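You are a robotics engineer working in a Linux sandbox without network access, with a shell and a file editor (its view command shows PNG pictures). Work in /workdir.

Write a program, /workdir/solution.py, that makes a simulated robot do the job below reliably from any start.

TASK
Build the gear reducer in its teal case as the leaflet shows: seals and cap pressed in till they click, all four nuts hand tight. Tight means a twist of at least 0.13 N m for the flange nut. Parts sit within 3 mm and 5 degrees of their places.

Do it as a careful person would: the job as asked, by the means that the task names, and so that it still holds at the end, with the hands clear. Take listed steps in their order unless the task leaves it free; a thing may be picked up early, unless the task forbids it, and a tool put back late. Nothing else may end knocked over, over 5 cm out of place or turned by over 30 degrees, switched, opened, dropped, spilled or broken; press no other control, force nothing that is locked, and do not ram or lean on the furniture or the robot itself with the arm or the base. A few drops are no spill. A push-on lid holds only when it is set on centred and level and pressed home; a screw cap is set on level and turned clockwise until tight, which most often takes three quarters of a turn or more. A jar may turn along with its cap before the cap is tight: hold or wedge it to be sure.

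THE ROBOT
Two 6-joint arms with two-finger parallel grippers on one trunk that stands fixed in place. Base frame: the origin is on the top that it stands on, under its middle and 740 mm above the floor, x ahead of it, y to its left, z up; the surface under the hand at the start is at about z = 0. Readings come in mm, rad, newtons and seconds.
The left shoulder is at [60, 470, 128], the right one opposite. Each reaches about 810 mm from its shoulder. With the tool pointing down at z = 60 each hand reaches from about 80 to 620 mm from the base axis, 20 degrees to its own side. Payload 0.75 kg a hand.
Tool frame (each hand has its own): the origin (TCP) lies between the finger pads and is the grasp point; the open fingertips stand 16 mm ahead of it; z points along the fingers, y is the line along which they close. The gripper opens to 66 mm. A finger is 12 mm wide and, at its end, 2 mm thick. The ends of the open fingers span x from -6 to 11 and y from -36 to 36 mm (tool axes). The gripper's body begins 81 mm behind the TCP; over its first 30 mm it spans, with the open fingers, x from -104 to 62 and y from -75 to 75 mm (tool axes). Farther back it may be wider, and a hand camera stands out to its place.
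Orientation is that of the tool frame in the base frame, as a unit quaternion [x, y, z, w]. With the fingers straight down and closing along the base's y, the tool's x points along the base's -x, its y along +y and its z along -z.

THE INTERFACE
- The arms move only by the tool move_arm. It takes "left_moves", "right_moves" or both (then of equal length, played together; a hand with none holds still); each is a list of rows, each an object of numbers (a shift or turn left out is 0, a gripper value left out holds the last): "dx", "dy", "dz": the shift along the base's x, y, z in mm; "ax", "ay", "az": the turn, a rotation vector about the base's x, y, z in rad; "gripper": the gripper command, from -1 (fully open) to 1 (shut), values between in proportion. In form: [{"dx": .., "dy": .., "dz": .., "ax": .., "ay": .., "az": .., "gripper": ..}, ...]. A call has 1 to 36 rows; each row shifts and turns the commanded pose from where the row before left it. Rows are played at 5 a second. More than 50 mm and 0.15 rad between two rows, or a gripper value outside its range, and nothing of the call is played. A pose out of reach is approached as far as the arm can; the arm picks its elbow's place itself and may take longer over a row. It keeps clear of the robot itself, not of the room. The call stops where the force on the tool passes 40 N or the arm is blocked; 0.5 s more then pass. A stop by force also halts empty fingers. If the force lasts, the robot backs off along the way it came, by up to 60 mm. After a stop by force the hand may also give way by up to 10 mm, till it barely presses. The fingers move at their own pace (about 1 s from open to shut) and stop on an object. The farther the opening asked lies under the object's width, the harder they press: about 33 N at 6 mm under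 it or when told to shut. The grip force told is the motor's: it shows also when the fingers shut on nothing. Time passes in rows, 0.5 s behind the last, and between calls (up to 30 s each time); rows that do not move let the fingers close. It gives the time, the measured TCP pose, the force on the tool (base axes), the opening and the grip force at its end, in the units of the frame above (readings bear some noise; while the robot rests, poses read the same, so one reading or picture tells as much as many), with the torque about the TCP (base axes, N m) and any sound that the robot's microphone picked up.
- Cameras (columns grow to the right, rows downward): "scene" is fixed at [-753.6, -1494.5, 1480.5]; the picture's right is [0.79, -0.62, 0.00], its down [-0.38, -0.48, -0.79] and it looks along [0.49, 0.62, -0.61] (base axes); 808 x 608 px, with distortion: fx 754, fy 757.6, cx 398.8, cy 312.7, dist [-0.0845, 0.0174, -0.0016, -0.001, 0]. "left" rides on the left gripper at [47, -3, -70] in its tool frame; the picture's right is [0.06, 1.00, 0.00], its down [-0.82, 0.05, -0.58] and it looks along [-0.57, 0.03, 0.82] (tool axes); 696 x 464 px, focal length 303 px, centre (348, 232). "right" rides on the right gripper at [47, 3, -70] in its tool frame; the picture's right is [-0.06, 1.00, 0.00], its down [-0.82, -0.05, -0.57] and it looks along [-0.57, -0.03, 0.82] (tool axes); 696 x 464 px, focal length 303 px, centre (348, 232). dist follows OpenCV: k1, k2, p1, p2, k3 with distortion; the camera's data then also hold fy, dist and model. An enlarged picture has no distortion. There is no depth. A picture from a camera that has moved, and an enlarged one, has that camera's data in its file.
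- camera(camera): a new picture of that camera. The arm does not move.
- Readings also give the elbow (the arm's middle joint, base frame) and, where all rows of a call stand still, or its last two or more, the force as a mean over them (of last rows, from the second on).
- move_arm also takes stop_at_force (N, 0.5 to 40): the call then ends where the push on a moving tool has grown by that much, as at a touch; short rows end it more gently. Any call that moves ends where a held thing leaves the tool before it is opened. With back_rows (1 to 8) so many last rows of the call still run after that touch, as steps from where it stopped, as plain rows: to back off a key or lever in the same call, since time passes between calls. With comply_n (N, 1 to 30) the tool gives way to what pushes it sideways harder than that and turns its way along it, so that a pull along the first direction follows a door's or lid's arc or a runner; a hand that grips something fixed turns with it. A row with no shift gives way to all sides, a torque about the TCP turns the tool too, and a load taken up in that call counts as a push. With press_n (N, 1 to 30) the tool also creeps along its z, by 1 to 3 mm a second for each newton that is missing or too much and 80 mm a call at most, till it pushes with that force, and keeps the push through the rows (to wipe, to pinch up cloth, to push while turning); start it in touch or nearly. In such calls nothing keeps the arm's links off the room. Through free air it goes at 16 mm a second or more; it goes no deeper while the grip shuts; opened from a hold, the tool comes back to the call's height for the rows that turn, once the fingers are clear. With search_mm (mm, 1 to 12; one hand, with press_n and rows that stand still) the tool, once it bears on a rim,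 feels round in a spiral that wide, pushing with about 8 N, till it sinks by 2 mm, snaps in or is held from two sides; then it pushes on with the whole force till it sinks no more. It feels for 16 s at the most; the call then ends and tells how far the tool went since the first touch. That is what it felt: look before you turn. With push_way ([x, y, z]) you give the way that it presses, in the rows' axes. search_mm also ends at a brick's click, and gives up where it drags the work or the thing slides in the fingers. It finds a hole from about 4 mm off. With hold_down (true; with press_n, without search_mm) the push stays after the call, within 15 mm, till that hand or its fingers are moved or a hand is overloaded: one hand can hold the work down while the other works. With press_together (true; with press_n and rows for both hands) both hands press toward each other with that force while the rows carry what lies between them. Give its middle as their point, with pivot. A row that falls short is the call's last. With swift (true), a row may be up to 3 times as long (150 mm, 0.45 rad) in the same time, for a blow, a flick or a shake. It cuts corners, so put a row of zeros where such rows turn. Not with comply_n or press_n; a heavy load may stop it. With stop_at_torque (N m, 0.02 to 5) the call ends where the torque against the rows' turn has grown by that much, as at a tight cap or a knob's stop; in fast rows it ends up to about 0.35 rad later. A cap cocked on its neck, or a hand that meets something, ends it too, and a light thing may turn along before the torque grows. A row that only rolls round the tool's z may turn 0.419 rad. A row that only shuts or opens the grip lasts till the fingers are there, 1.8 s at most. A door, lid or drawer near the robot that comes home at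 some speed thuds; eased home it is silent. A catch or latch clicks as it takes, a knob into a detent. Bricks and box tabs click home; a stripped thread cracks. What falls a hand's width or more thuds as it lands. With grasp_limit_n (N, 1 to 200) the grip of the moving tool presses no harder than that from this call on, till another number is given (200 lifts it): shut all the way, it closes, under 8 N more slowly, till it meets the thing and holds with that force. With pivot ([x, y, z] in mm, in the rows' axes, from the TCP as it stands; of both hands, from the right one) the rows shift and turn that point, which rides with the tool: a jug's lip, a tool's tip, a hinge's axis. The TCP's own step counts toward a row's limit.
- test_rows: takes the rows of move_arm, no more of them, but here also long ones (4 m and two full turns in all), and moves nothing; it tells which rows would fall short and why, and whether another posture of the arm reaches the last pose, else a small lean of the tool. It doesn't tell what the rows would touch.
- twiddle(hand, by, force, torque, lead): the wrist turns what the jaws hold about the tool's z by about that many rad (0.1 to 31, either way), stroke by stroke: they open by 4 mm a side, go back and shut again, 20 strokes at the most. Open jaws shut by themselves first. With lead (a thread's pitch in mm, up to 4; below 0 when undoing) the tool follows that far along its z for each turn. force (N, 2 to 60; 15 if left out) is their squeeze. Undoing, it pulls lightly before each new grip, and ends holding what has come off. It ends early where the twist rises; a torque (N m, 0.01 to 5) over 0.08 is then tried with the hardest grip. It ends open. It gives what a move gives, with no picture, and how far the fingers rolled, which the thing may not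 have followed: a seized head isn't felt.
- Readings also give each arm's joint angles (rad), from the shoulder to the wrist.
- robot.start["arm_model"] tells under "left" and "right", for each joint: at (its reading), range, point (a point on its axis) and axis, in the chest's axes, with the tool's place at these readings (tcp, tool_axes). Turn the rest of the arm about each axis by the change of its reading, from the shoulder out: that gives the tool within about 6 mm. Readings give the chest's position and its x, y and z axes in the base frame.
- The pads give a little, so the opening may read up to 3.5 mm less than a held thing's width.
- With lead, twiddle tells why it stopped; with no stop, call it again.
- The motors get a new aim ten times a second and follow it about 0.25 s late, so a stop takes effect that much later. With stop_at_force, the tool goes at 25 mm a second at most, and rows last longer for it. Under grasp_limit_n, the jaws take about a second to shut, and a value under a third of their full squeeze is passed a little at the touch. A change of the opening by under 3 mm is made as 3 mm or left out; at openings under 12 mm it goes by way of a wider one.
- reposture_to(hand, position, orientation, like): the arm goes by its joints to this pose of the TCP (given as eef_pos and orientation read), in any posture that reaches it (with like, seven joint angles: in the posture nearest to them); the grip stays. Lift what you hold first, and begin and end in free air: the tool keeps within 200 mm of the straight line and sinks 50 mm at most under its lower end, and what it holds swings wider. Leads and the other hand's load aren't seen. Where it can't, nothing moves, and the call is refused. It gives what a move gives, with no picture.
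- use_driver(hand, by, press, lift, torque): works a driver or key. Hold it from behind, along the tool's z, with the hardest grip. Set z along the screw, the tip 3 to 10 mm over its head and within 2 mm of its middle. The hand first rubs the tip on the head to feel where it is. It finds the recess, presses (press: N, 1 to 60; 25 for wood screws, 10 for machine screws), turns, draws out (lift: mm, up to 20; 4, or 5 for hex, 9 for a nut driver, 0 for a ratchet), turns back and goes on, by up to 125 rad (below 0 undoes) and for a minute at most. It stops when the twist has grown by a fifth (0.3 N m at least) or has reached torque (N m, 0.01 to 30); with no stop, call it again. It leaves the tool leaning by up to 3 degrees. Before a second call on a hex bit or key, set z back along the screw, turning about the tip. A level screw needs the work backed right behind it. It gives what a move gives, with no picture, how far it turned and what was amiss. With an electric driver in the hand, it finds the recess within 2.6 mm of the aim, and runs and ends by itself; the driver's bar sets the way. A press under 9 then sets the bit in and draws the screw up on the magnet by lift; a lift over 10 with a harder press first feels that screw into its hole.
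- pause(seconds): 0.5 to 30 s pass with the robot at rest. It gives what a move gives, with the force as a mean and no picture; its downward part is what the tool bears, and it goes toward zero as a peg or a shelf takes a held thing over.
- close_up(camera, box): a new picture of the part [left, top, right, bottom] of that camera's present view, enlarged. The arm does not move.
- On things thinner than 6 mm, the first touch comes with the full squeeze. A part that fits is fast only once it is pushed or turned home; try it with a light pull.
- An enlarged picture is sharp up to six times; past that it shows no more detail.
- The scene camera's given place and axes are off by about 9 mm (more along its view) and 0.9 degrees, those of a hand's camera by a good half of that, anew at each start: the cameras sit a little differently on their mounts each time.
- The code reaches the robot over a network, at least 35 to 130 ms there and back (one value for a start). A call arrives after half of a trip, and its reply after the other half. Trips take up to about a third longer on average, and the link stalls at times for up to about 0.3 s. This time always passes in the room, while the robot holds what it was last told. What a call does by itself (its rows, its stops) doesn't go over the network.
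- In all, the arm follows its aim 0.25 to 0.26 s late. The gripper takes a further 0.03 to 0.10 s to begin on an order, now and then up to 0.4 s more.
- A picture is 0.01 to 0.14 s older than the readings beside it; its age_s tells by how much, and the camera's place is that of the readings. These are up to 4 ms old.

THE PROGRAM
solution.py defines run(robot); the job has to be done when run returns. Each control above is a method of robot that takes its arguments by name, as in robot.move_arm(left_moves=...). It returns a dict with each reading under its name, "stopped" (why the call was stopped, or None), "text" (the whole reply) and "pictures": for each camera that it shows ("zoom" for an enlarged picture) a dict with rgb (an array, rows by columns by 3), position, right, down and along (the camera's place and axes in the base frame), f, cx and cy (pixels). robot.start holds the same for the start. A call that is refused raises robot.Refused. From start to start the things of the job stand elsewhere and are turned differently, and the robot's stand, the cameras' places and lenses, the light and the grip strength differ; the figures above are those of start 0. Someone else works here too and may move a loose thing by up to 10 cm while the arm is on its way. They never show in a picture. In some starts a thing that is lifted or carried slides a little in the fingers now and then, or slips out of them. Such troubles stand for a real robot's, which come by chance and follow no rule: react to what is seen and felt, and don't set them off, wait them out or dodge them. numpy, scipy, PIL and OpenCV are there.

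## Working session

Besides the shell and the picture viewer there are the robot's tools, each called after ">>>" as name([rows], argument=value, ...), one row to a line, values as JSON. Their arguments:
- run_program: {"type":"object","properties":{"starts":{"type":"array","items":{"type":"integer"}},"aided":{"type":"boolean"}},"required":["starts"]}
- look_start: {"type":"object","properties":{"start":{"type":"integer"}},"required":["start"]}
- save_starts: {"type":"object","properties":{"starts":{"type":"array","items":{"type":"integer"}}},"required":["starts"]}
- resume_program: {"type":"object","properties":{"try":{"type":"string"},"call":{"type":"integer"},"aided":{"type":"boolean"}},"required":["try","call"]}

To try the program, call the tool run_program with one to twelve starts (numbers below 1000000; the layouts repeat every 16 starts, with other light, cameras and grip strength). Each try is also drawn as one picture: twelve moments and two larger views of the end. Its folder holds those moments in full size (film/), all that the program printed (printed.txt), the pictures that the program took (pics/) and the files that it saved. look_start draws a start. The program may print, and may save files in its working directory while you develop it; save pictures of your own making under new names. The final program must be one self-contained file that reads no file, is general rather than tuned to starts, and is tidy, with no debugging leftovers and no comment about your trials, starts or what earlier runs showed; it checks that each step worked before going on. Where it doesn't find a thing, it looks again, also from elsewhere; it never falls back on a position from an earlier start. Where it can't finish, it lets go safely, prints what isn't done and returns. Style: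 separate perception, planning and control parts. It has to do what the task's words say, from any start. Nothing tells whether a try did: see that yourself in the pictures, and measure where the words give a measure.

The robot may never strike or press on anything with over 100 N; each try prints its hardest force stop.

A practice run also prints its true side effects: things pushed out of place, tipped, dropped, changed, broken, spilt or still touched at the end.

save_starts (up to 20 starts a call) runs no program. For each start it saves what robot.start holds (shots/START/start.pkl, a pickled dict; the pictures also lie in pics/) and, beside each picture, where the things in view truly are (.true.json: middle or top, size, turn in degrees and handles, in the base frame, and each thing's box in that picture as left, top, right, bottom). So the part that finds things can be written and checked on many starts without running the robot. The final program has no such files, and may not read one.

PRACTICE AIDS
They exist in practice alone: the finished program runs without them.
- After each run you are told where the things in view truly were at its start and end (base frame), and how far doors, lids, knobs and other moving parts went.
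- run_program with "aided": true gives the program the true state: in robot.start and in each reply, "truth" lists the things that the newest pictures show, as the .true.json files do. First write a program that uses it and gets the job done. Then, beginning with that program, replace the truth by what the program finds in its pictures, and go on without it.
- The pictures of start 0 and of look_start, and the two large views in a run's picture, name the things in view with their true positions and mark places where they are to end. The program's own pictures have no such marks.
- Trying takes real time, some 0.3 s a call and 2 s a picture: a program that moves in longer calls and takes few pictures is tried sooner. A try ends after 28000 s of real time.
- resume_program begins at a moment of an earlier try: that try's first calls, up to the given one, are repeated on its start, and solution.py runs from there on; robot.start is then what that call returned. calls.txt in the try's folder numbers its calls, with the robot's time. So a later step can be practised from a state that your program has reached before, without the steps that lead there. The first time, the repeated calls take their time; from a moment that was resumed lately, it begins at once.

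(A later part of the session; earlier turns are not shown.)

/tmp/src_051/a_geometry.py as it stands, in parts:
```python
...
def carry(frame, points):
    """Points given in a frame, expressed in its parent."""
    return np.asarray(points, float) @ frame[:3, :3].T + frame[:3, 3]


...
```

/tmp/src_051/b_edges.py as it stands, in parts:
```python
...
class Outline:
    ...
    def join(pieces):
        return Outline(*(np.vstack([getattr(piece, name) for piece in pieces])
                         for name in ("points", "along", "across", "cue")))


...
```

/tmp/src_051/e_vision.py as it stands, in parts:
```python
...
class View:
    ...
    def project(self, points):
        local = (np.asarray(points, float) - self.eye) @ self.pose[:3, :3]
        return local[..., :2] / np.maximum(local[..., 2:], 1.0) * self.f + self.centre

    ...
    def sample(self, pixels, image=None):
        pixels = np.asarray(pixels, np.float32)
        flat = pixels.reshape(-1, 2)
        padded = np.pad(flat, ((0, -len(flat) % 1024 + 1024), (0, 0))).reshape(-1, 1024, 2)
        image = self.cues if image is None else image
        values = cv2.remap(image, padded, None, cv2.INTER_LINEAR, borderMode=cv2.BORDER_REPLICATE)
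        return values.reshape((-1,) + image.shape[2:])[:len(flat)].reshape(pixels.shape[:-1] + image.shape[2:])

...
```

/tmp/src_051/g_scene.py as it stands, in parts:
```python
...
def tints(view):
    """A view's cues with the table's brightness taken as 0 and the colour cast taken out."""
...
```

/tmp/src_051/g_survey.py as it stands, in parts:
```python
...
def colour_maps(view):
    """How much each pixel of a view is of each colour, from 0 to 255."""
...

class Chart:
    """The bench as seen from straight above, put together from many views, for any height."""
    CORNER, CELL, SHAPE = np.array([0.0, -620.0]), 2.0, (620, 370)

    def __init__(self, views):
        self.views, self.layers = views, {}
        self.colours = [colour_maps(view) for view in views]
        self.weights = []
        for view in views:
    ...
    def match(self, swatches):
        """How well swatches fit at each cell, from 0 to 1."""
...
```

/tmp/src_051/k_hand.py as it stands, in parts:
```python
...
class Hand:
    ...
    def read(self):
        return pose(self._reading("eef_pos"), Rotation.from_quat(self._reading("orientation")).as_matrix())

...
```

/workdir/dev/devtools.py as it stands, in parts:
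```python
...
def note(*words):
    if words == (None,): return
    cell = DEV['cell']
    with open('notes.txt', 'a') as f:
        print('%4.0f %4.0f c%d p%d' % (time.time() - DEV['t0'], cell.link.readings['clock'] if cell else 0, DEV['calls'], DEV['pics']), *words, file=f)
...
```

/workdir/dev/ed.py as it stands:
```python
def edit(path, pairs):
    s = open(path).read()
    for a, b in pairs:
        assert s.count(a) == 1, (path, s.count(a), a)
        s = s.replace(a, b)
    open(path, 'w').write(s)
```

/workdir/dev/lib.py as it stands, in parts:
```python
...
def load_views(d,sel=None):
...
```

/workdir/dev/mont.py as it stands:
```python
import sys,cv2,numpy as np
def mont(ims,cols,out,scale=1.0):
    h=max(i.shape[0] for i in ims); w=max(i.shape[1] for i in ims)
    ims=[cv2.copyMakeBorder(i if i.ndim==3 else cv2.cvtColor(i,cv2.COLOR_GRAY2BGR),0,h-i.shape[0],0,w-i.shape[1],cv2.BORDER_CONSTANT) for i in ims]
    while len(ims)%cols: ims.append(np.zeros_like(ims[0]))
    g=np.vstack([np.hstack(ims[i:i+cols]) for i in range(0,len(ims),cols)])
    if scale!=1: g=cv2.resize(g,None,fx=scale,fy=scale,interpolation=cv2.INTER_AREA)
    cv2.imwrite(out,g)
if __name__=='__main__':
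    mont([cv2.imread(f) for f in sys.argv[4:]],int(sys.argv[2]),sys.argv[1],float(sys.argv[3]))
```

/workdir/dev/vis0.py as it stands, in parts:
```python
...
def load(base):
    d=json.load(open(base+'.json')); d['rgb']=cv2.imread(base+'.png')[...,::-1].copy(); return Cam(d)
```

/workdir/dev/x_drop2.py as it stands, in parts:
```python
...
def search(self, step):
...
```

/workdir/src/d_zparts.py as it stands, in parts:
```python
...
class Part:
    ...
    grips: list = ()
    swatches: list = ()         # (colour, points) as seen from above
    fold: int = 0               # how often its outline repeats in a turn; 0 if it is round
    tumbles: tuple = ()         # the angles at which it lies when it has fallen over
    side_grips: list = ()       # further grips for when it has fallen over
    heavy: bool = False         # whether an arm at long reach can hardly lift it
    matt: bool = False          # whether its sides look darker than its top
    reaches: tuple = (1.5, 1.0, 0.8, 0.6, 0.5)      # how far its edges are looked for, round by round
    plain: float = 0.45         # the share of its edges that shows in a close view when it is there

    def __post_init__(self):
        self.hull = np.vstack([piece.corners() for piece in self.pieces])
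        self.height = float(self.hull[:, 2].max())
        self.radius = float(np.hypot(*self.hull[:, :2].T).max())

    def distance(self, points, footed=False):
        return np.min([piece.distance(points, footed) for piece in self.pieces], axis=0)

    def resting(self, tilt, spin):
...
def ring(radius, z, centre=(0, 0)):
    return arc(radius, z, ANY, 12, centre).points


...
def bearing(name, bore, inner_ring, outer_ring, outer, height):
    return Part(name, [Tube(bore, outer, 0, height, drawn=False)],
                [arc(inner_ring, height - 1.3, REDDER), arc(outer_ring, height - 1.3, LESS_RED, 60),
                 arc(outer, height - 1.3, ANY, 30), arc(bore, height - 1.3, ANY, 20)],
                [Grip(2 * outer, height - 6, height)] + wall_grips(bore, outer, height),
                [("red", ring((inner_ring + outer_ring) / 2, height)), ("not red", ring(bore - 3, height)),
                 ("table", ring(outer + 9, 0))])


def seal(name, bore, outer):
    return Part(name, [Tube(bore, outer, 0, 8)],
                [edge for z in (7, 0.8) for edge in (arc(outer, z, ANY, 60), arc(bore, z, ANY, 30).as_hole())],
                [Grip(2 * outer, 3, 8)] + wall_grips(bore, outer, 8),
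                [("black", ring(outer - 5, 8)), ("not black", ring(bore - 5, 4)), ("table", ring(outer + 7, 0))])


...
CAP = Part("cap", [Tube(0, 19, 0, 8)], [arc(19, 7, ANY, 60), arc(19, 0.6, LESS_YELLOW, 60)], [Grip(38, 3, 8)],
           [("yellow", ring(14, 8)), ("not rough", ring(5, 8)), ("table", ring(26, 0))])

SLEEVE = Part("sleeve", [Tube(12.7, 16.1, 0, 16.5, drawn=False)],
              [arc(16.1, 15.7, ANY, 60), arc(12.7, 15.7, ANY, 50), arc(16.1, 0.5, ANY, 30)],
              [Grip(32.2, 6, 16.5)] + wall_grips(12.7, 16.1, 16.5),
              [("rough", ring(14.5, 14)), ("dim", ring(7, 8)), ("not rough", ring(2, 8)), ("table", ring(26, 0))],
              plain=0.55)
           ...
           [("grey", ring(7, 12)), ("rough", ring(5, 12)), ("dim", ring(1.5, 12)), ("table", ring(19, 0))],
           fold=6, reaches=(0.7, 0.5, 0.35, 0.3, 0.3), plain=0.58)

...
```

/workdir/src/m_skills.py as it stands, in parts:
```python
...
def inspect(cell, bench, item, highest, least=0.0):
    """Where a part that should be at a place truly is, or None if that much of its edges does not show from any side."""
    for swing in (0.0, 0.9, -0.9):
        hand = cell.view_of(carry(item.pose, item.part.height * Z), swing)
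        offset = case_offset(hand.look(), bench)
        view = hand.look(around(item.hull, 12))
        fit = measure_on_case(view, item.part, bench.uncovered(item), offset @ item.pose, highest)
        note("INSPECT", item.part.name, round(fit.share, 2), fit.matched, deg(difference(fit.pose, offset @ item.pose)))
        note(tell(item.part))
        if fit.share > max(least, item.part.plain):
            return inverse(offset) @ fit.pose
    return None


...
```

```bash
cd /workdir; cat src/g_scene.py src/l_cell.py
```

```text
# ======================================================================================
# PERCEPTION: colours and the case
# ======================================================================================

TABLE_TINT = np.float32([0.13, 0.33])


def tints(view):
    """A view's cues with the table's brightness taken as 0 and the colour cast taken out."""
    sample = view.cues[::4, ::4][view.hidden[::4, ::4] == 0]
    table = TABLE_TINT
    for width in (0.2, 0.1, 0.07):
        near = sample[(abs(sample[:, 1:] - table) < width).all(1) & (sample[:, 0] > 4.0)]
        if len(near) < 50:
            return view.cues - np.float32([4.9, 0, 0])
        table = np.median(near[:, 1:], axis=0)
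    return view.cues - np.float32(np.r_[np.median(near[:, 0]), table - TABLE_TINT])


def blobs(mask):
    """The pixels of each connected patch of a mask, the largest first."""
    count, labels, stats, _ = cv2.connectedComponentsWithStats(mask.astype(np.uint8))
    order = 1 + np.argsort(-stats[1:, cv2.CC_STAT_AREA])
    return [np.argwhere(labels == label)[:, ::-1].astype(float) for label in order[:30]]


def spot_case(views):
    """Roughly where the case stands: its floor is the largest reddish patch."""
    best, best_area = None, 1500.0
    for view in views:
        tint = tints(view)
        for pixels in blobs((tint[..., 1] > 0.42) & (tint[..., 2] < 0.45) & (view.hidden == 0))[:1]:
            points = view.on_level(pixels, FLOOR)
            area = (view.depth(points) ** 3).sum() / view.f ** 2 / (view.eye[2] - FLOOR)
            if area > best_area:
                best, best_area = points.mean(0) * (1, 1, 0), area
    return best


def slid_on_table(view, frame, seen, height):
    """A frame moved on its own level until its point at this height appears where that of another frame does."""
    point = carry(frame, height * Z)
    return shifted(frame, view.on_level(view.project(carry(seen, height * Z)), point[2]) - point)


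def search_case(view, rough, spins):
    """Fits the empty case in a view whose camera may be some degrees off."""
    starts, spot = [], spot_case([view])
    for spin in spins:
        frame = spun(rough if spot is None else pose(spot, rough[:3, :3]), spin)
        for reach in (48, 24):
            frame = slid_on_table(view, frame, best_shifts(view, empty_case, frame, reach, 3)[0], RIM / 2)
        starts.append(fit_shape(view, empty_case, frame, spread(10, 3, spin=8), [7, 6, 4, 3]))
    frame = max(starts, key=lambda fit: fit.matched).pose
    tilts = [nudged(frame, np.r_[0, 0, 0, tilt]) for tilt in 0.06 * np.array([0 * X, X, -X, Y, -Y])]
    fits = [fit_shape(view, empty_case, best_shifts(view, empty_case, tilted, 8, 2)[0], spread(10, 3), [5, 4, 3, 2, 1.5, 1, 1])
            for tilted in tilts]
    return max(fits, key=lambda fit: fit.matched)


def fit_fingers(view, reach):
    """Finds the hand's own fingers in its picture, as a pose of the tool."""
    def shape(_eye):
        return finger_outline(view.opening)

    view.hidden[:] = 0
    starts = [best_shifts(view, shape, shifted(view.tool, depth * view.pose[:3, 2]), reach, 1)[0]
              for depth in np.linspace(-reach, reach, 1 + 2 * (reach // 4))]
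    fits = [fit_shape(view, shape, start, spread(6, 0.4), [4, 3, 2, 1, 0.5, 0.5], faint=0.15) for start in starts]
    return max(fits, key=lambda fit: fit.matched)


# ======================================================================================
# PERCEPTION: measuring parts
# ======================================================================================


def best_spin(view, shape, frame, period, count):
    """Turns a shape about its axis to where its edges match best."""
    def score(turned):
        outline = seen_outline(view, shape, turned)
        return edge_score(view, outline, *view.normals(outline), 1.5) if len(outline) > 8 else -1

    return max((spun(frame, angle) for angle in (np.arange(count) / count - 0.5) * period), key=score)


def fit_part(view, part, shape, guess, prior, reaches, start):
    """Fits a part. One with teeth or flats is turned to them first, and once more when its place is better known."""
    if part.fold < 2:
        return fit_shape(view, shape, guess, prior, reaches, start)
    fits = []
    for _ in range(2):
        start = best_spin(view, shape, start, 2 * np.pi / part.fold, 10)
        fits.append(fit_shape(view, shape, spun(guess, heading((inverse(guess) @ start)[:3, 0])), prior, reaches, start))
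        start = fits[-1].pose
        if fits[-1].share > 0.8:
            break
    return max(fits, key=lambda fit: fit.matched)


def measure_on_table(view, item, reach):
    """Fits a part that stands within reach of where it is thought to be."""
    part, fits = item.part, []
    reaches = (2.5, *part.reaches) if part.fold == 1 or not item.upright else part.reaches
    for swing in [0] if item.upright else rad([0, 4, -4, 8, -8]):
        guess = turned_about(item.pose, item.middle, swing * Z)
        for seen in best_shifts(view, part, guess, reach, max(0.8, reach / 14), 1 if swing else 3):
            frame = slid_on_table(view, guess, seen, 0.6 * part.height)
            fits.append(fit_part(view, part, part, frame, spread(3, 0.3, 1.5, 5), reaches, frame))
    best = max(fits, key=lambda fit: fit.matched)
    if part is WHEEL:
        best.pose = turned_to_keyway(view, best.pose)
    return best


def squeezed(seal_part, line):
    """The dark silhouette of a seal that the pads squeeze along a line."""
    line = unit(line * (1, 1, 0))
    across = np.cross(line, Z)
    stretch = np.eye(3) + (0.2 * np.outer(across, across) - 0.85 * np.outer(line, line)) / seal_part.radius

    def shape(eye):
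        outline = seal_part(eye)
        outline = outline[outline.faces(eye) == (outline.points[:, 2] < seal_part.height / 2)]
        return Outline(outline.points @ stretch, outline.along, outline.across, np.tile(BRIGHTER, (len(outline), 1)))
    return shape


def measure_in_hand(view, part, expected, askew):
    """Fits a held part. The pads let it slide along them and pitch, but hardly anything else unless it was taken askew."""
    squashes = part in (SMALL_SEAL, LARGE_SEAL) and view.opening > 1.5 * part.radius
    shape = squeezed(part, view.tool[:3, 1] @ expected[:3, :3]) if squashes else part
    axes, pads = np.kron(np.eye(2), view.tool[:3, :3]), carry(view.tool, [PAD, 0, TIP - 3])
    prior = np.diag(np.r_[2.5, 0.6, 2.5, rad([6.0 if askew else 1.0, 3.0, 12.0 if part is NUT else 2.0])] ** 2)
    lever = moved_origin(expected[:3, 3] - pads)
    prior = lever @ axes @ prior @ axes.T @ lever.T
    reaches = (3, 2, *part.reaches) if part.fold == 1 else part.reaches
    unmoved, *fits = (fit_shape(view, shape, expected, prior, reaches, start)
                      for start in [expected] + best_shifts(view, shape, expected, 7, 0.7, 2))
    slides = [raised(expected, -slide) for slide in (4, 8, 12, 16, -4)]
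    pitches = [turned_about(expected, pads, pitch * view.tool[:3, 1]) for pitch in rad([5, -5, 10, -10, 16, -16, 23, -23, 31, -31])]
    for guess in slides + pitches:
        if max(fit.share for fit in [unmoved, *fits]) < 0.62:
            fits.append(fit_shape(view, shape, best_shifts(view, shape, guess, 9, 0.7)[0], prior, reaches))
    moved = max(fits, key=lambda fit: fit.merit)
    return moved if moved.merit > 1.12 * unmoved.merit else unmoved


def leaning_poses(view, part, shape, seat, count):
    """The poses at which the edges of a part that leans on its seat match best."""
    outline = shape(carry(inverse(seat), view.eye))
    outline = outline[::max(1, len(outline) // 120)]
    pitch, pivots = (0.035, [0]) if part.height > 30 else (0.08, [0, part.height])
    slopes = np.arange(-0.4, 0.41, pitch)
    frames = [raised(turned_about(seat, carry(seat, pivot * Z), [x, y, 0]), height)
              for x in slopes for y in slopes if np.hypot(x, y) < 0.41 for pivot in pivots for height in (0, 3, 6, 9, 12)]
    pixels, normals = (np.array(column) for column in zip(*(view.normals(outline.placed(frame)) for frame in frames)))
    scores = edge_score(view, outline, pixels, normals, 0.8 * view.f / view.depth(seat[:3, 3]))
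    return [frames[index] for index in np.argsort(-scores)[:count]]


def measure_on_case(view, part, shape, seat, highest):
    """Fits a part that has been set on its seat. It may stand too high, lean or lie off centre."""
    def guesses():
        yield from ((raised(seat, height), 0.7) for height in np.arange(0, highest + 4, 3.5))
        yield from ((frame, 1.5) for frame in leaning_poses(view, part, shape, seat, 8))
        yield from ((frame, 1.5) for frame in best_shifts(view, shape, raised(seat, highest), 12, 1, 3))

    fits = []
    for guess, doubt in guesses():
        start = best_shifts(view, shape, guess, 2 * doubt, 0.4 * doubt)[0]
        fits.append(fit_part(view, part, shape, guess, spread(doubt, 6, 4, 4), part.reaches, start))
        if fits[-1].share > part.plain + (0.22 if part.fold or part.height > 15 else 0.3):
            break
    return max(fits, key=lambda fit: fit.merit / (1 + length((fit.pose - seat)[:3, 3]) / 100))


def measure_key(view, shaft):
    """How clearly the hollow shaft's key shows, and the shaft's pose with its x through the key."""
    frame = fit_shape(view, HOLLOW_SHAFT, shaft, spread(1.5, 0.5, 1, 0.01), HOLLOW_SHAFT.reaches).pose
    angles = heading(carry(inverse(frame), view.eye)) + rad(np.arange(-52, 52.1, 0.5))
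    scores = mark_scores(view, KEY, [spun(frame, angle) for angle in angles])
    return scores.max(), spun(shaft, angles[scores.argmax()])


def turned_to_keyway(view, wheel):
    """The wheel's pose turned tooth by tooth until its x lies in the keyway, if that shows clearly."""
    frames = [spun(wheel, tooth * 2 * np.pi / WHEEL.fold) for tooth in range(WHEEL.fold)]
    scores = mark_scores(view, KEYWAY, frames)
    return frames[scores.argmax()] if scores.max() > 1.3 * np.sort(scores)[-4] else wheel


def measure_assembly(view, bench):
    """Where the case appears to be from the arm's present posture."""
    shape = bench.assembly(view.eye)
    lever = moved_origin(bench.case.place - view.tool[:3, 3])
    prior = lever @ spread(1.5, 0.3) @ lever.T
    return fit_shape(view, shape, bench.case.pose, prior, [3, 2, 1.5, 1, 0.7, 0.7])

# ======================================================================================
# CONTROL: looking round and calibrating
# ======================================================================================

CLEAR_LEVEL = 165.0
# Where each hand stops to look at the bench, and how far it leans forward there.
SWEEPS = {"left": [(380, 140, 0.15), (250, 130, -0.03), (110, 150, -0.1), (250, 340, -0.08), (440, 340, 0.0)],
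          "right": [(390, -130, 0.15), (250, -120, -0.03), (110, -140, -0.1), (150, -340, -0.1), (280, -400, -0.05),
                    (380, -290, 0.0), (440, -420, 0.0), (540, -330, 0.15)]}


class Cell:
    """The two hands and what is known of their surroundings."""

    def __init__(self, robot):
        self.link = Link(robot)
        chest = np.array(robot.start["chest position"])
        self.arms = {side: Kinematics(robot.start["arm_model"][side], chest) for side in SIDES}
        self.calibration = Calibration(self.arms)
        self.hands = {side: Hand(self.link, side, self.calibration) for side in SIDES}
        self.active = self.hands["left"]

    @property
    def case(self):
        return self.calibration.case()

    @property
    def turns(self):
        """Both sides, first that of the hand which has the bench."""
        return sorted(SIDES, key=lambda side: side != self.active.side)

    def park(self, hand):
        """Takes a hand to its own side, out of the other one's way."""
        goal = pose([330, hand.arm.shoulder[1] * 0.88, 260], tool_axes(0))
        if length(difference(goal, hand.tool)[:3]) > 30:
            hand.travel(goal, CLEAR_LEVEL + 30)

    def take(self, side):
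        """Gives one hand the bench."""
        self.park(self.hands["left" if side == "right" else "right"])
        self.active = self.hands[side]
        return self.active

    def view_of(self, target, swing):
        """Brings a hand to where its camera looks down on a point."""
        stands = {side: viewpoint(hand, target, max(175.0, 240 - target[2]), swing) for side, hand in self.hands.items()}
        hand = self.take(max(stands, key=lambda side: lean_of(stands[side]) + 0.2 * (side == self.active.side)))
        hand.travel(stands[hand.side], CLEAR_LEVEL - 15)
        hand.grip(WIDEST)
        return hand

    def calibrate_fingers(self, hand):
        """Learns how a camera sits on its hand from pictures of the fingers at three openings."""
        learned = 0
        for opening in (32, 48, WIDEST, 22, 40, 56):
            hand.grip(opening)
            view = hand.look(carry(hand.tool, [[20, -48, TIP], [-30, 48, 0]]))
            fit = fit_fingers(view, 4 if learned else 18)
            learned += fit.share > 0.62 and self.calibration.learn_fingers(view, fit)
            note("fingers", hand.side, opening, round(fit.share, 2), learned, deg(difference(fit.pose, view.tool)))
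            if learned == 3:
                return
        if not learned:
            raise Hopeless(f"the {hand.side} camera does not show its fingers as expected")

    def sweep(self, hand, variant=0):
        """Pictures of one half of the bench from high up. Each variant looks from other places."""
        views = []
        for x, y, lean in SWEEPS[hand.side]:
            stand = pose([x, y, 290], tool_axes(0, lean))
            if variant:
                other = pose(stand[:3, 3] + 40 * radial(2.4 * variant), tool_axes(0.3 * (-1) ** variant, lean))
                stand = other if reachable(hand.arm, other) else stand
            hand.travel(within_reach(hand.arm, stand), CLEAR_LEVEL, opening=WIDEST)
            views.append(hand.look_wide())
        return views

    def sweep_again(self, variant):
        """New pictures of the whole bench."""
        return [view for side in self.turns for view in self.sweep(self.take(side), variant)]

    def look_round_case(self):
        """Pictures of the case from all sides."""
        views = []
        for side in self.turns:
            hand = self.take(side)
            for swing in (-2.2, 0.0, 2.2):
                hand.travel(viewpoint(hand, carry(self.case, CASE_MIDDLE), 290, swing), CLEAR_LEVEL, opening=WIDEST)
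                views.append(hand.look_wide())
        return views

    def calibrate_arm(self, hand, spins):
        """Looks at the empty case in several postures and learns the arm's errors from it."""
        learned = 0
        postures = [(250, 0, 0), (235, -0.9, 0.1), (250, -0.4, 0.45), (235, 0.9, 0.1), (300, 0.4, -0.15), (225, 0, 0.2)]
        for distance, swing, lean in 2 * postures:
            hand.travel(viewpoint(hand, carry(self.case, CASE_MIDDLE), distance, swing, lean), CLEAR_LEVEL - 25)
            view = hand.look()
            if learned:
                start = best_shifts(view, empty_case, self.case, 8, 2)[0]
                fit = fit_shape(view, empty_case, start, spread(10, 3), [4, 3, 2, 1.5, 1, 1])
            else:
                fit = search_case(view, self.case, spins)
                if len(spins) > 1 and fit.share > 0.42:
                    self.calibration.rough_case = pose(self.case[:3, 3], turn(heading(fit.pose[:3, 0]) * Z))
            learned += fit.share > 0.42 and self.calibration.learn_case(view, fit)
            note("case", hand.side, round(fit.share, 2), learned)
            if learned == len(postures):
                return
        if learned < 3:
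            raise Hopeless(f"the {hand.side} camera does not find the case")

    def look_round(self):
        """Calibrates both arms and gives pictures of the whole bench."""
        views = []
        for side in SIDES:
            hand = self.take(side)
            views += self.sweep(hand)
            self.calibrate_fingers(hand)
        rough = spot_case([self.calibration.place(view) for view in views])
        if rough is None:
            raise Hopeless("the case is not in sight")
        self.calibration.rough_case = pose(rough)
        for side, spins in (("right", np.arange(0, 2 * np.pi, rad(15))), ("left", [0.0])):
            hand = self.take(side)
            hand.grip(WIDEST)
            self.calibrate_arm(hand, spins)
        return [self.calibration.place(view) for view in views]
```

```bash
cd /workdir; cat > dev/t_col.py <<'EOF'
exec(open('/workdir/dev/lib.py').read())
import re,os
P={v.name: v for v in list(globals().values()) if isinstance(v, Part)}
out=[]
for d in sys.argv[1:]:
    K={}
    for l in open(f'/workdir/runs/{d}/notes.txt'):
        m=re.search(r' p(\d+) INSPECT ([a-z ]+) ([0-9.]+) (\d+) \[(.*)\]',l)
        if m: K[int(m.group(1))]=(m.group(2),float(m.group(3)),int(m.group(4)),np.array(m.group(5).split(),float))
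    F={}
    with open(f'/workdir/runs/{d}/fits.pkl','rb') as f:
        while True:
            try: n,name,matched,share,T,pts=pickle.load(f)
            except EOFError: break
            if n in K and matched==K[n][2] and abs(share-K[n][1])<0.006: F[n]=T
    for v in load_views(d,lambda e:e['n'] in F):
        n=v.e['n']; part=P[K[n][0]]; T=F[n]
        pts=carry(T,part.swatches[0][1]); px=v.project(pts)
        t=tints(v); c=v.sample(px,t); raw=v.sample(px)
        m=v.sample(px/2,colour_maps(v)[part.swatches[0][0].split()[-1]])/255
        out.append((d,n,v.e['tag'],*K[n],np.median(raw,0),np.median(c,0),m))
pickle.dump(out,open('/tmp/col.pkl','wb'))
for o in sorted(out,key=lambda o:(o[3],o[0],o[1])):
    if re.search(os.environ.get('P','.'),o[3]): print(o[0][:3],o[0][-2:],o[1],o[3],o[4],o[5],o[6][:3].round(0),o[7],o[8],round(float(o[9].mean()),2))
EOF
P='seal|cap' python dev/t_col.py $(ls runs | grep -E '^05[1-5]')
```

```text
051 08 230 cap 0.84 64 [ 0. -0.  4.] [4.63 0.23 1.36] [-0.28  0.25  1.4 ] 1.0
051 09 229 cap 0.78 59 [-0. -0.  4.] [4.71 0.24 1.38] [-0.29  0.24  1.4 ] 1.0
051 10 288 cap 0.78 62 [-0.  0.  4.] [4.74 0.24 1.36] [-0.2   0.23  1.37] 1.0
051 11 252 cap 0.96 73 [-0. -0.  4.] [4.73 0.24 1.35] [-0.31  0.24  1.4 ] 1.0
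051 13 212 cap 0.89 73 [0. 0. 4.] [4.84 0.17 0.93] [0.02 0.21 0.98] 1.0
051 14 232 cap 0.95 74 [-0. -1.  4.] [4.64 0.25 1.33] [-0.27  0.25  1.37] 1.0
051 15 225 cap 0.89 68 [-0. -0.  3.] [4.66 0.29 1.41] [-0.3   0.25  1.39] 1.0
054 09 368 cap 0.85 66 [-0. -0.  3.] [4.68 0.24 1.4 ] [-0.3   0.24  1.41] 1.0
051 08 298 large seal 0.74 84 [-0.  0.  4.] [ 3.57 -0.02  0.05] [-1.34  0.    0.11] 1.0
051 09 239 large seal 0.69 79 [-1. -1.  6.] [3.65 0.03 0.07] [-1.39  0.05  0.1 ] 1.0
051 10 298 large seal 0.81 95 [0. 1. 4.] [3.81 0.06 0.09] [-1.25  0.06  0.14] 1.0
051 11 262 large seal 0.75 86 [-0.  0.  3.] [3.75 0.05 0.02] [-1.38  0.06  0.1 ] 1.0
051 13 222 large seal 0.77 88 [-0.  0.  3.] [3.69 0.02 0.02] [-1.14  0.03  0.09] 1.0
051 14 242 large seal 0.68 78 [-1. -1.  6.] [3.68 0.05 0.02] [-1.27  0.05  0.09] 1.0
051 15 235 large seal 0.75 85 [-1.  0.  4.] [3.65 0.09 0.11] [-1.37  0.05  0.11] 1.0
054 09 373 large seal 0.71 80 [-0.  0. -1.] [4.24 0.08 0.09] [-0.85  0.09  0.13] 0.42
054 09 376 large seal 0.62 70 [-0.  0.  1.] [3.95 0.01 0.09] [-1.06  0.03  0.13] 0.4
054 09 379 large seal 0.61 70 [ 0.  1. -1.] [4.01 0.06 0.1 ] [-1.01  0.08  0.15] 0.4
054 09 382 large seal 0.73 83 [ 0.  1. -0.] [4.23 0.03 0.09] [-0.86  0.04  0.13] 0.27
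051 08 219 small seal 0.75 68 [-0.  1.  3.] [3.92 0.   0.  ] [-1.06  0.02  0.08] 0.75
051 09 189 small seal 0.83 75 [-0. -0.  4.] [3.51 0.05 0.04] [-1.45  0.06  0.06] 0.83
051 10 248 small seal 0.75 69 [-0. -0.  4.] [3.87 0.06 0.08] [-1.31  0.06  0.12] 0.83
051 11 241 small seal 0.82 72 [-0.  0.  4.] [3.71 0.05 0.03] [-1.29  0.05  0.08] 0.84
051 13 201 small seal 0.71 84 [ 0. -0.  2.] [ 4.05 -0.01  0.01] [-1.01  0.02  0.09] 0.83
051 14 221 small seal 0.69 81 [-0.  0.  3.] [3.87 0.03 0.02] [-1.02  0.05  0.07] 0.75
051 15 214 small seal 0.8 70 [-0. -0.  4.] [3.68 0.08 0.1 ] [-1.34  0.04  0.09] 0.9
054 09 278 small seal 0.94 134 [0. 0. 1.] [3.53 0.04 0.09] [-1.34  0.04  0.09] 1.0
054 09 316 small seal 0.76 68 [-0.  0.  3.] [4.   0.03 0.06] [-1.06  0.03  0.07] 0.75
```

```bash
cd /workdir; python - <<'EOF'
import pickle,numpy as np
out=pickle.load(open('/tmp/col.pkl','rb'))
import collections
G=collections.defaultdict(list)
for o in out: G[o[3]].append(o)
for k,L in G.items():
    print(k,len(L))
    print('   ',' '.join('%s/%d:%.2f,%d,%.2f'%(o[0][2]+o[0][-2:],o[1],o[4],o[5],o[9].mean()) for o in sorted(L,key=lambda o:o[9].mean())[:12]))
    print('   fewest',' '.join('%s/%d:%.2f,%d'%(o[0][2]+o[0][-2:],o[1],o[4],o[5]) for o in sorted(L,key=lambda o:o[5])[:8]))
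print([ (o[0][2]+o[0][-2:],o[1],o[4],o[5]) for o in sorted(G['nut'],key=lambda o:o[4])[:30]])
EOF
```

```text
large bearing 71
    513/90:0.21,32,0.00 513/92:0.22,33,0.00 513/94:0.19,28,0.00 513/110:0.64,16,0.00 112/49:0.27,40,0.04 112/53:0.22,33,0.10 112/85:0.22,33,0.11 112/83:0.25,37,0.11 112/51:0.25,37,0.12 513/112:0.21,16,0.33 112/240:0.25,38,0.52 112/272:0.25,38,0.52
   fewest 513/62:0.67,10 513/60:0.38,11 513/108:0.50,13 513/110:0.64,16 513/112:0.21,16 513/94:0.19,28 112/238:0.20,29 112/270:0.21,31
small bearing 48
    513/171:0.97,28,0.66 110/239:0.67,76,0.75 111/232:0.77,86,0.75 113/192:0.66,76,0.75 114/212:0.71,79,0.75 309/271:0.51,77,0.79 108/182:0.77,87,0.82 115/205:0.76,83,0.83 109/178:0.76,84,0.83 409/262:0.76,86,0.83 113/81:0.76,114,0.99 114/73:0.75,113,0.99
   fewest 513/171:0.97,28 110/239:0.67,76 113/192:0.66,76 309/271:0.51,77 114/212:0.71,79 115/205:0.76,83 109/178:0.76,84 111/232:0.77,86
hollow shaft 8
    110/139:0.94,190,0.37 114/85:0.92,188,0.45 513/301:0.88,174,0.45 108/85:0.88,176,0.45 109/85:0.90,182,0.49 115/82:0.92,187,0.51 113/90:0.89,176,0.54 111/109:0.90,183,0.56
   fewest 513/301:0.88,174 108/85:0.88,176 113/90:0.89,176 109/85:0.90,182 111/109:0.90,183 115/82:0.92,187 114/85:0.92,188 110/139:0.94,190
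wheel 33
    513/314:0.30,106,0.01 513/358:0.36,126,0.02 513/545:0.50,15,0.05 513/470:0.29,104,0.09 513/472:0.33,115,0.11 513/529:0.35,121,0.13 513/531:0.32,112,0.14 513/547:0.72,18,0.16 513/316:0.33,114,0.16 513/415:0.32,111,0.16 513/527:0.33,116,0.17 513/474:0.30,106,0.17
   fewest 513/545:0.50,15 513/374:0.55,18 513/547:0.72,18 513/490:0.59,23 513/433:0.44,31 513/376:0.23,79 513/378:0.28,98 513/492:0.29,99
sleeve 7
    109/108:0.86,70,0.11 108/109:0.90,73,0.15 114/107:0.80,66,0.17 110/164:0.73,61,0.27 115/131:0.66,54,0.33 111/133:0.91,74,0.34 113/110:0.85,71,0.41
   fewest 115/131:0.66,54 110/164:0.73,61 114/107:0.80,66 109/108:0.86,70 113/110:0.85,71 108/109:0.90,73 111/133:0.91,74
layshaft 7
    109/117:0.64,188,0.96 108/118:0.61,178,1.00 110/173:0.61,181,1.00 111/143:0.68,201,1.00 113/120:0.69,204,1.00 114/117:0.68,199,1.00 115/140:0.63,185,1.00
   fewest 108/118:0.61,178 110/173:0.61,181 115/140:0.63,185 109/117:0.64,188 114/117:0.68,199 111/143:0.68,201 113/120:0.69,204
input pinion 7
    108/127:0.67,145,0.91 109/127:0.69,147,1.00 110/183:0.69,146,1.00 111/152:0.72,153,1.00 113/130:0.82,171,1.00 114/131:0.85,177,1.00 115/150:0.69,146,1.00
   fewest 108/127:0.67,145 110/183:0.69,146 115/150:0.69,146 109/127:0.69,147 111/152:0.72,153 113/130:0.82,171 114/131:0.85,177
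gasket 7
    111/164:0.77,178,0.61 115/163:0.68,159,0.61 110/197:0.80,197,0.64 108/140:0.69,163,0.64 109/138:0.77,181,0.66 114/141:0.71,172,0.67 113/147:0.79,187,0.69
   fewest 115/163:0.68,159 108/140:0.69,163 114/141:0.71,172 111/164:0.77,178 109/138:0.77,181 113/147:0.79,187 110/197:0.80,197
cover 7
    113/156:0.67,247,0.85 110/206:0.74,288,0.88 111/173:0.66,239,0.94 109/147:0.76,280,0.94 115/172:0.65,243,0.95 114/150:0.65,242,0.95 108/149:0.61,230,0.99
   fewest 108/149:0.61,230 111/173:0.66,239 114/150:0.65,242 115/172:0.65,243 113/156:0.67,247 109/147:0.76,280 110/206:0.74,288
small seal 9
    108/219:0.75,68,0.75 114/221:0.69,81,0.75 409/316:0.76,68,0.75 109/189:0.83,75,0.83 110/248:0.75,69,0.83 113/201:0.71,84,0.83 111/241:0.82,72,0.84 115/214:0.80,70,0.90 409/278:0.94,134,1.00
   fewest 108/219:0.75,68 409/316:0.76,68 110/248:0.75,69 115/214:0.80,70 111/241:0.82,72 109/189:0.83,75 114/221:0.69,81 113/201:0.71,84
cap 8
    108/230:0.84,64,1.00 109/229:0.78,59,1.00 110/288:0.78,62,1.00 111/252:0.96,73,1.00 113/212:0.89,73,1.00 114/232:0.95,74,1.00 115/225:0.89,68,1.00 409/368:0.85,66,1.00
   fewest 109/229:0.78,59 110/288:0.78,62 108/230:0.84,64 409/368:0.85,66 115/225:0.89,68 111/252:0.96,73 113/212:0.89,73 114/232:0.95,74
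large seal 11
    409/382:0.73,83,0.27 409/376:0.62,70,0.40 409/379:0.61,70,0.40 409/373:0.71,80,0.42 108/298:0.74,84,1.00 109/239:0.69,79,1.00 110/298:0.81,95,1.00 111/262:0.75,86,1.00 113/222:0.77,88,1.00 114/242:0.68,78,1.00 115/235:0.75,85,1.00
   fewest 409/376:0.62,70 409/379:0.61,70 114/242:0.68,78 109/239:0.69,79 409/373:0.71,80 409/382:0.73,83 108/298:0.74,84 115/235:0.75,85
nut 81
    409/518:0.54,98,0.00 409/612:0.54,98,0.01 409/428:0.44,87,0.02 409/560:0.54,98,0.03 409/426:0.43,81,0.03 409/662:0.54,98,0.10 409/610:0.52,102,0.17 409/664:0.57,98,0.17 409/564:0.55,103,0.17 409/520:0.54,100,0.18 409/660:0.53,109,0.19 409/562:0.57,104,0.20
   fewest 409/578:0.45,66 409/632:0.45,66 409/582:0.47,69 409/580:0.49,72 409/424:0.40,75 409/628:0.50,75 409/630:0.52,77 409/426:0.43,81
[('409', 424, 0.4, 75), ('409', 426, 0.43, 81), ('409', 428, 0.44, 87), ('409', 578, 0.45, 66), ('409', 632, 0.45, 66), ('409', 582, 0.47, 69), ('409', 580, 0.49, 72), ('409', 614, 0.49, 88), ('409', 628, 0.5, 75), ('409', 610, 0.52, 102), ('409', 630, 0.52, 77), ('409', 660, 0.53, 109), ('409', 518, 0.54, 98), ('409', 520, 0.54, 100), ('409', 560, 0.54, 98), ('409', 612, 0.54, 98), ('409', 662, 0.54, 98), ('409', 564, 0.55, 103), ('409', 516, 0.56, 115), ('409', 562, 0.57, 104), ('409', 664, 0.57, 98), ('114', 264, 0.79, 141), ('110', 320, 0.8, 143), ('109', 264, 0.82, 141), ('110', 323, 0.82, 147), ('409', 474, 0.82, 146), ('114', 291, 0.83, 149), ('108', 339, 0.84, 153), ('113', 244, 0.84, 147), ('115', 257, 0.84, 148)]
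```

```bash
cd /workdir; for r in 04 05; do grep -h "INSPECT nut" runs/${r}*/notes.txt | awk '{print $7}' | sort -n | uniq -c | tr '\n' ' '; echo; done; grep -h "sight nut" runs/05[01]*/notes.txt | awk '{print $7}' | sort -n | uniq -c | tr '\n' ' '; echo;  grep "INSPECT nut 0.[4-7]" runs/04[5-9]*/notes.txt runs/05[01]*/notes.txt | cut -c1-130 | head -30; python - <<'EOF'
import pickle,numpy as np
out=pickle.load(open('/tmp/col.pkl','rb'))
print(sorted(round(float(o[9].mean()),2) for o in out if o[3]=='nut' and o[4]>0.7))
print(sorted(round(float(o[9].mean()),2) for o in out if o[3]=='nut' and o[4]<0.7))
print(sorted((round(float(o[9].mean()),2),o[4]) for o in out if o[3]=='large bearing' and o[4]>0.45))
EOF
```

```text
      1 0.38       1 0.43       1 0.45       1 0.57       2 0.58       1 0.59       2 0.63       1 0.64       2 0.65       2 0.66       3 0.67       1 0.68       2 0.69       3 0.7       6 0.71       4 0.72      10 0.73       1 0.74       2 0.76       2 0.78       2 0.79       2 0.8       1 0.81       1 0.82       1 0.83       1 0.84       2 0.85       3 0.87       5 0.88       3 0.89       2 0.9       8 0.91       2 0.92       2 0.93       3 0.94       3 0.95       3 0.96 
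      1 0.4       1 0.43       1 0.44       2 0.45       1 0.47       2 0.49       1 0.5       2 0.52       1 0.53       5 0.54       1 0.55       1 0.56       2 0.57       1 0.79       1 0.8       3 0.82       1 0.83       4 0.84       2 0.85       3 0.86       2 0.87       4 0.88       6 0.89       4 0.9       6 0.91       6 0.92       4 0.93       7 0.94       1 0.95       3 0.96       2 0.97 
      2 0.82       1 0.83       1 0.84       1 0.85       2 0.86       4 0.87       2 0.88       2 0.89       7 0.9       5 0.91       8 0.92       8 0.93       6 0.94       7 0.95       3 0.96       1 0.97 
runs/051_start1014/notes.txt:2511 1319 c865 p264 INSPECT nut 0.79 141 [ 0.11  0.31  8.86  0.19 -0.46 -0.43]
[0.67, 0.73, 0.84, 0.89, 1.0, 1.0, 1.0, 1.0, 1.0, 1.0, 1.0, 1.0, 1.0, 1.0, 1.0, 1.0, 1.0, 1.0, 1.0, 1.0, 1.0, 1.0, 1.0, 1.0, 1.0, 1.0, 1.0, 1.0, 1.0, 1.0, 1.0, 1.0, 1.0, 1.0, 1.0, 1.0, 1.0, 1.0, 1.0, 1.0, 1.0, 1.0, 1.0, 1.0, 1.0, 1.0, 1.0, 1.0, 1.0, 1.0, 1.0, 1.0, 1.0, 1.0, 1.0, 1.0, 1.0, 1.0, 1.0, 1.0]
[0.0, 0.01, 0.02, 0.03, 0.03, 0.1, 0.17, 0.17, 0.17, 0.18, 0.19, 0.2, 0.21, 0.22, 0.24, 0.84, 0.86, 0.93, 0.94, 0.96, 0.96]
[(0.0, 0.64), (0.58, 0.5), (0.75, 0.69), (0.75, 0.7), (0.75, 0.74), (0.75, 0.75), (0.79, 0.67), (0.83, 0.73), (0.83, 0.76), (0.83, 0.77), (0.83, 0.79), (0.84, 0.71), (1.0, 0.75), (1.0, 0.76), (1.0, 0.77), (1.0, 0.77), (1.0, 0.77), (1.0, 0.78), (1.0, 0.79), (1.0, 0.81), (1.0, 0.81), (1.0, 0.81), (1.0, 0.81), (1.0, 0.82), (1.0, 0.82), (1.0, 0.82), (1.0, 0.82), (1.0, 0.84), (1.0, 0.84), (1.0, 0.85), (1.0, 0.85), (1.0, 0.86), (1.0, 0.86), (1.0, 0.87), (1.0, 0.89)]
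```

```bash
cd /workdir; python - <<'EOF'
exec(open('/workdir/dev/ed.py').read())
edit('src/d_zparts.py',[
('''    plain: float = 0.45         # the share of its edges that shows in a close view when it is there
''','''    plain: float = 0.45         # the share of its edges that shows in a close view when it is there
    coloured: float = 0.0       # the share of its first swatch that shows then
'''),
('''                 ("table", ring(outer + 9, 0))])''','''                 ("table", ring(outer + 9, 0))], coloured=0.4)'''),
('''("table", ring(outer + 7, 0))])''','''("table", ring(outer + 7, 0))],
                coloured=0.56)'''),
('''("table", ring(26, 0))])

SLEEVE''','''("table", ring(26, 0))], coloured=0.5)

SLEEVE'''),
('plain=0.58)','plain=0.65)'),
])
edit('src/g_survey.py',[
('''class Chart:''','''def has_its_colour(view, part, frame):
    """Whether a part that is fitted at this pose shows the colour of its top."""
    colour, points = part.swatches[0]
    return view.sample(view.project(carry(frame, points)) / 2, colour_maps(view)[colour.split()[-1]]).mean() >= 255 * part.coloured


class Chart:'''),
])
edit('src/m_skills.py',[
('''        if fit.share > max(least, item.part.plain):''','''        if fit.share > max(least, item.part.plain) and fit.matched > 24 and has_its_colour(view, item.part, fit.pose):'''),
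])
EOF
cat > dev/final.py <<'EOF'
import glob,re,ast
text=''.join(open(f).read() for f in sorted(glob.glob('/workdir/src/*.py')))
lines=[l for l in text.split('\n') if not re.match(r'\s*note\(',l) and 'item.why' not in l]
text='\n'.join(lines)
open('/workdir/final.py','w').write(text)
tree=ast.parse(text)
assert 'note(' not in text
# unused locals, parameters, names
for fn in ast.walk(tree):
    if isinstance(fn,(ast.FunctionDef,ast.Lambda)):
        st={n.id for n in ast.walk(fn) if isinstance(n,ast.Name) and isinstance(n.ctx,ast.Store)}|{a.arg for a in fn.args.args}
        ld={n.id for n in ast.walk(fn) if isinstance(n,ast.Name) and isinstance(n.ctx,ast.Load)}
        u=[x for x in st-ld if not x.startswith('_') and x!='self']
        if u: print('unused local',getattr(fn,'name','lambda'),u)
words=re.findall(r'[A-Za-z_]\w*',text)
import collections; C=collections.Counter(words)
for n in ast.walk(tree):
    names=[]
    if isinstance(n,(ast.FunctionDef,ast.ClassDef)): names=[n.name]
    elif isinstance(n,ast.Name) and isinstance(n.ctx,ast.Store): names=[n.id]
    elif isinstance(n,ast.Attribute) and isinstance(n.ctx,ast.Store): names=[n.attr]
    elif isinstance(n,ast.alias): names=[n.asname or n.name]
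    for x in names:
        if C[x]<2 and not x.startswith('_'): print('unused',x)
        elif C[x]<2 and x.startswith('_') and not x.startswith('__') and x!='_': print('unused',x)
attrs_l={n.attr for n in ast.walk(tree) if isinstance(n,ast.Attribute) and isinstance(n.ctx,ast.Load)}
print('attrs never read',{n.attr for n in ast.walk(tree) if isinstance(n,ast.Attribute) and isinstance(n.ctx,ast.Store)}-attrs_l)
import builtins
defined={n.id for n in ast.walk(tree) if isinstance(n,ast.Name) and isinstance(n.ctx,ast.Store)}|{n.name for n in ast.walk(tree) if isinstance(n,(ast.FunctionDef,ast.ClassDef))}|{(n.asname or n.name) for n in ast.walk(tree) if isinstance(n,ast.alias)}|{n.arg for n in ast.walk(tree) if isinstance(n,ast.arg)}|{n.name for n in ast.walk(tree) if isinstance(n,ast.ExceptHandler)}|set(dir(builtins))
print('undefined',{n.id for n in ast.walk(tree) if isinstance(n,ast.Name)}-defined)
print(len(lines),'lines; longest',max(map(len,lines)))
EOF
python dev/final.py; cat src/k_hand.py
```

```text
unused local blobs ['count']
unused turn_between
attrs never read set()
undefined set()
2893 lines; longest 152

# ======================================================================================
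# CONTROL: the arms
# ======================================================================================

ROW_KEYS = ("dx", "dy", "dz", "ax", "ay", "az")
WIDEST = 66.0
FINGERTIPS = np.array([PAD, 0, TIP])
# How widely each joint's resting place scatters from move to move.
SCATTER = np.array([1.7, 1.5, 4.0, 1.9, 3.5, 2.4]) / 1000
# Joint steps too small to be worth starting: the other joints make up for them.
STICKING = np.array([0.4, 13.0, 1.0, 1.0, 0.8, 1.5]) / 1000


class Trouble(Exception):
    """Something did not work as it should, and may be tried again."""


class Missing(Trouble):
    """A part is not where it was thought to be."""


class Slipped(Trouble):
    """A part has left the fingers."""


class Hopeless(Exception):
    """The job cannot be finished."""


def joint_play(arm, q):
    """Half the play that friction leaves between each joint and its command."""
    span = length((arm.tool(q)[:3, 3] - arm.shoulder)[:2])
    return np.array([2.6, 2 + 0.03 * span, 6.5, 3.2, 2.5, 2.4]) / 1000


class Link:
    """The robot with its newest readings and a count of the clicks that it has heard."""

    def __init__(self, robot):
        self.robot, self.readings, self.clicks = robot, robot.start, 0

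    def move(self, **arguments):
        """Plays one call. Gives why it was stopped, refused or fell short, or None."""
        try:
            self.readings = self.robot.move_arm(**arguments)
        except self.robot.Refused as refusal:
            return f"refused: {refusal}"
        lines = self.readings["text"].splitlines()
        self.clicks += any(line.startswith("heard") and ("snap" in line or "click" in line) for line in lines)
        return self.readings["stopped"] or next((line for line in lines if "out of reach" in line), None)

    def picture(self, camera, box=None):
        reply = self.robot.camera(camera=camera) if box is None else self.robot.close_up(camera=camera, box=box)
        return reply["pictures"][camera if box is None else "zoom"]


class Hand:
    """An arm with its gripper and camera. Its goals are true poses of the tool."""

    def __init__(self, link, side, calibration):
        self.link, self.side, self.calibration = link, side, calibration
        self.arm = calibration.arms[side]
        self.lose_course()
        self.unloaded = 0.0         # the highest upward force read in free air hereabouts
        self.camera = View(link.readings["pictures"][side], side, self.read, self.opening)

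    def _reading(self, name):
        return self.link.readings[f"{self.side}_{name}"]

    @property
    def read(self):
        return pose(self._reading("eef_pos"), Rotation.from_quat(self._reading("orientation")).as_matrix())

    @property
    def tool(self):
        return self.calibration.tool(self.side, self.read)

    @property
    def opening(self):
        return self._reading("gripper_width")

    @property
    def force(self):
        return np.array(self._reading("wrist_force"))

    @property
    def torque(self):
        return np.array(self._reading("torque"))

    @property
    def squeeze(self):
        return self._reading("gripper_force")

    # ---- pictures

    def _view(self, picture):
        return self.calibration.place(View(picture, self.side, self.read, self.opening))

    def look(self, points=None):
        """A picture, enlarged to hold these points if any are given."""
        if points is None:
            return self._view(self.link.picture(self.side))
        camera, size = self.camera, np.array(self.camera.rgb.shape[1::-1])
        camera.pose = self.tool @ self.calibration.mount(camera)
        pixels = np.clip(camera.project(points), 0, size)
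        half = size / 2 * np.clip((np.ptp(pixels, axis=0) / size).max(), 1 / 6, 1)
        middle = np.clip((pixels.min(0) + pixels.max(0)) / 2, half, size - half)
        return self._view(self.link.picture(self.side, [int(edge) for edge in np.r_[middle - half, middle + half]]))

    def look_wide(self):
        """All that lies under and ahead of the hand, enlarged twice."""
        height, width = self.camera.rgb.shape[:2]
        return self._view(side_by_side(*(self.link.picture(self.side, [left, 0, left + width // 2, height // 2])
                                         for left in (0, width // 2))))

    # ---- where the joints rest, their scatter apart

    def lose_course(self):
        self.course, self.doubt = self.arm.solve(self.read), np.full(6, 0.02 ** 2)
        self.bearing = np.zeros(6)      # the way that each joint last moved
        self.sag = np.zeros(6)          # how far each joint's command lies beyond it, play apart

    def correct_course(self):
        """A Kalman step with the readings of a hand that touches nothing."""
        surprise = self.arm.solve(self.read) - self.course
        doubt = np.maximum(self.doubt, surprise ** 2 - 4 * SCATTER ** 2)
        gain = doubt / (doubt + SCATTER ** 2)
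        self.course, self.doubt = self.course + gain * surprise, doubt * (1 - gain)
        self.sag = np.clip(self.sag - gain * surprise, -0.08, 0.08)

    @property
    def aim(self):
        """Where the tool would rest if it touched nothing."""
        return self.calibration.tool(self.side, self.arm.tool(self.course))

    # ---- motions

    def _joint_path(self, goals, pace, point):
        """Joint angles, row by row, along straight legs. A wide turn follows the joints' own way."""
        path, start = [], self.arm.tool(self.course)
        for goal in goals:
            end = self.calibration.reading_for(self.side, goal)
            q_start, q_end = self.arm.solve(start), self.arm.solve(end)
            step, roll = difference(end, start), abs(q_end - q_start)[5]
            count = int(np.ceil(max(length(step[:3]) / pace, max(length(step[3:]), roll) / 0.135, 1e-6)))
            for share in np.arange(1, count + 1) / count:
                tool = nudged(start, share * step)
                if max(length(step[3:]), roll) > 0.6:
                    tool[:3, :3] = self.arm.tool(q_start + share * (q_end - q_start))[:3, :3]
                path.append(self.arm.solve(within_reach(self.arm, tool, 5, point)))
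            start = end
        return path

    def _rows(self, path, point):
        """Rows that lead the joints along a path, taking up their play where they turn back."""
        now, bearing, moving = self.course, self.bearing, np.zeros(6, bool)
        rows, command = [], self.arm.tool(now + self.sag + bearing * joint_play(self.arm, now))
        for q in path:
            going = np.ones(6, bool)
            for joint in (1, 2, 3, 0, 4, 5):
                step = q[joint] - now[joint]
                going[joint] = abs(step) > STICKING[joint] or moving[joint] and step * bearing[joint] > 0
                if not going[joint]:
                    q = self.arm.with_joints_held(q, now, ~going, point)
            bearing = np.where(going, np.sign(q - now), bearing)
            now, moving, last = q, moving | going, command
            command = self.arm.tool(now + self.sag + bearing * joint_play(self.arm, now))
            step = difference(command, last)
            count = int(np.ceil(max(length(step[:3]) / 49.5, length(step[3:]) / 0.148, 1e-6)))
            rows += [dict(zip(ROW_KEYS, map(float, step / count))) for _ in range(count)]
        self.doubt = self.doubt + (0.025 * length(now - self.course)) ** 2 + (0.25 * SCATTER) ** 2
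        self.doubt += (0.15 * (bearing - self.bearing) * joint_play(self.arm, now)) ** 2
        self.course, self.bearing = now, bearing
        return rows

    def play(self, rows, **options):
        """Plays rows. Gives why they were stopped, or None."""
        for first in range(0, len(rows), 36):
            stopped = self.link.move(**{f"{self.side}_moves": rows[first:first + 36]}, **options)
            if stopped:
                self.lose_course()
                if "left the tool" in stopped:
                    raise Slipped(f"the {self.side} hand has lost its part")
                return stopped
        return None

    def move(self, *goals, point=FINGERTIPS, pace=45.0, opening=None, touch=False, **options):
        """Moves through the goals. 'point' rides on the tool and is kept on its course most exactly."""
        rows = self._rows(self._joint_path(goals, pace, point), point) + [{"dz": 0.0}] * 2
        if opening is not None:
            rows[0]["gripper"] = self._grip_value(opening)
        stopped = self.play(rows, **options)
        if stopped and "robot's body" in stopped and length((goals[-1] - self.tool)[:3, 3]) > 3:
            self.arm.barred.append(goals[-1])
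        if not (stopped or touch):
            self.correct_course()
            self.unloaded = max(self.unloaded, self.force[2])
        return stopped

    def travel(self, goal, level, pace=45.0, **options):
        """Goes up to a level, across and down to the goal. An arm that falls behind goes on more slowly."""
        for slower in (1.0, 0.5, 0.25, 0.1):
            ends = [within_reach(self.arm, raised(end, level - end[2, 3])) for end in (self.aim, goal) if end[2, 3] < level - 5]
            stopped = self.move(*ends, goal, pace=slower * pace, **options)
            if not stopped:
                self.unloaded = self.force[2]
                return
            if "force" in stopped or "outside" in stopped:
                break
        raise Trouble(f"the {self.side} arm was stopped on its way")

    def rise(self, height):
        """Goes straight up, gently at first."""
        aim = self.aim
        self.move(raised(aim, min(12.0, height)), raised(aim, height), pace=12)

    def settle(self, goal, point=FINGERTIPS, sideways=1.0, upward=1.5, tries=3):
        """Moves in free air until a point that rides on the tool is where the goal puts it."""
        for _ in range(tries):
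            miss = carry(goal, point) - carry(self.tool, point)
            if length(miss[:2]) < sideways and abs(miss[2]) < upward:
                return
            self.move(goal, point=point, pace=12)

    def above(self, goal, point=FINGERTIPS):
        return (carry(self.tool, point) - carry(goal, point))[2]

    @property
    def push(self):
        """How hard the tool bears on something below it."""
        return self.force[2] - self.unloaded

    def lower(self, goal, point=FINGERTIPS, pace=4.0, push=5.0):
        """Goes down to a goal, aiming deeper while the joints stay behind, unless it takes more than this push.

        Gives by how much it last aimed deeper.
        """
        deeper = 0.0
        for _ in range(5):
            stopped = self.move(raised(goal, -deeper), point=point, pace=pace, touch=True)
            if stopped or self.above(goal, point) < 1.2 or self.push > push:
                break
            deeper += np.clip(self.above(goal, point), 1.5, 6)
        return deeper

    def descend(self, goal):
        """Lowers the fingers to where they may touch something. Tells whether they got there."""
        deeper = self.lower(goal, pace=6)
        if self.above(goal) < -1.2:
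            self.move(raised(goal, -deeper - 0.7 * self.above(goal)), touch=True)
        return self.above(goal) < 2.0

    def bear_down(self, force, clicks):
        """Pushes down harder and harder, up to a force or until more than so many clicks are heard, and eases off."""
        depth = 0.0
        while self.link.clicks == clicks and self.force[2] < force and depth < 1.8 * force:
            step = float(np.clip(0.7 * (force - self.force[2]), 3, 12))
            if self.play([{"dz": -step / 3}] * 3 + [{"dz": 0.0}] * 2):
                return
            depth += step
            note("   bear", depth, self.force, self.tool[:3, 3])
        if depth:
            self.play([{"dz": depth / 4}] * 4)

    @staticmethod
    def _grip_value(opening):
        return float(np.clip(1 - 2 * opening / WIDEST, -1, 1))

    def grip(self, opening):
        """Sets the fingers and waits for them."""
        self.play([{"gripper": self._grip_value(opening)}])
        return self.opening
```

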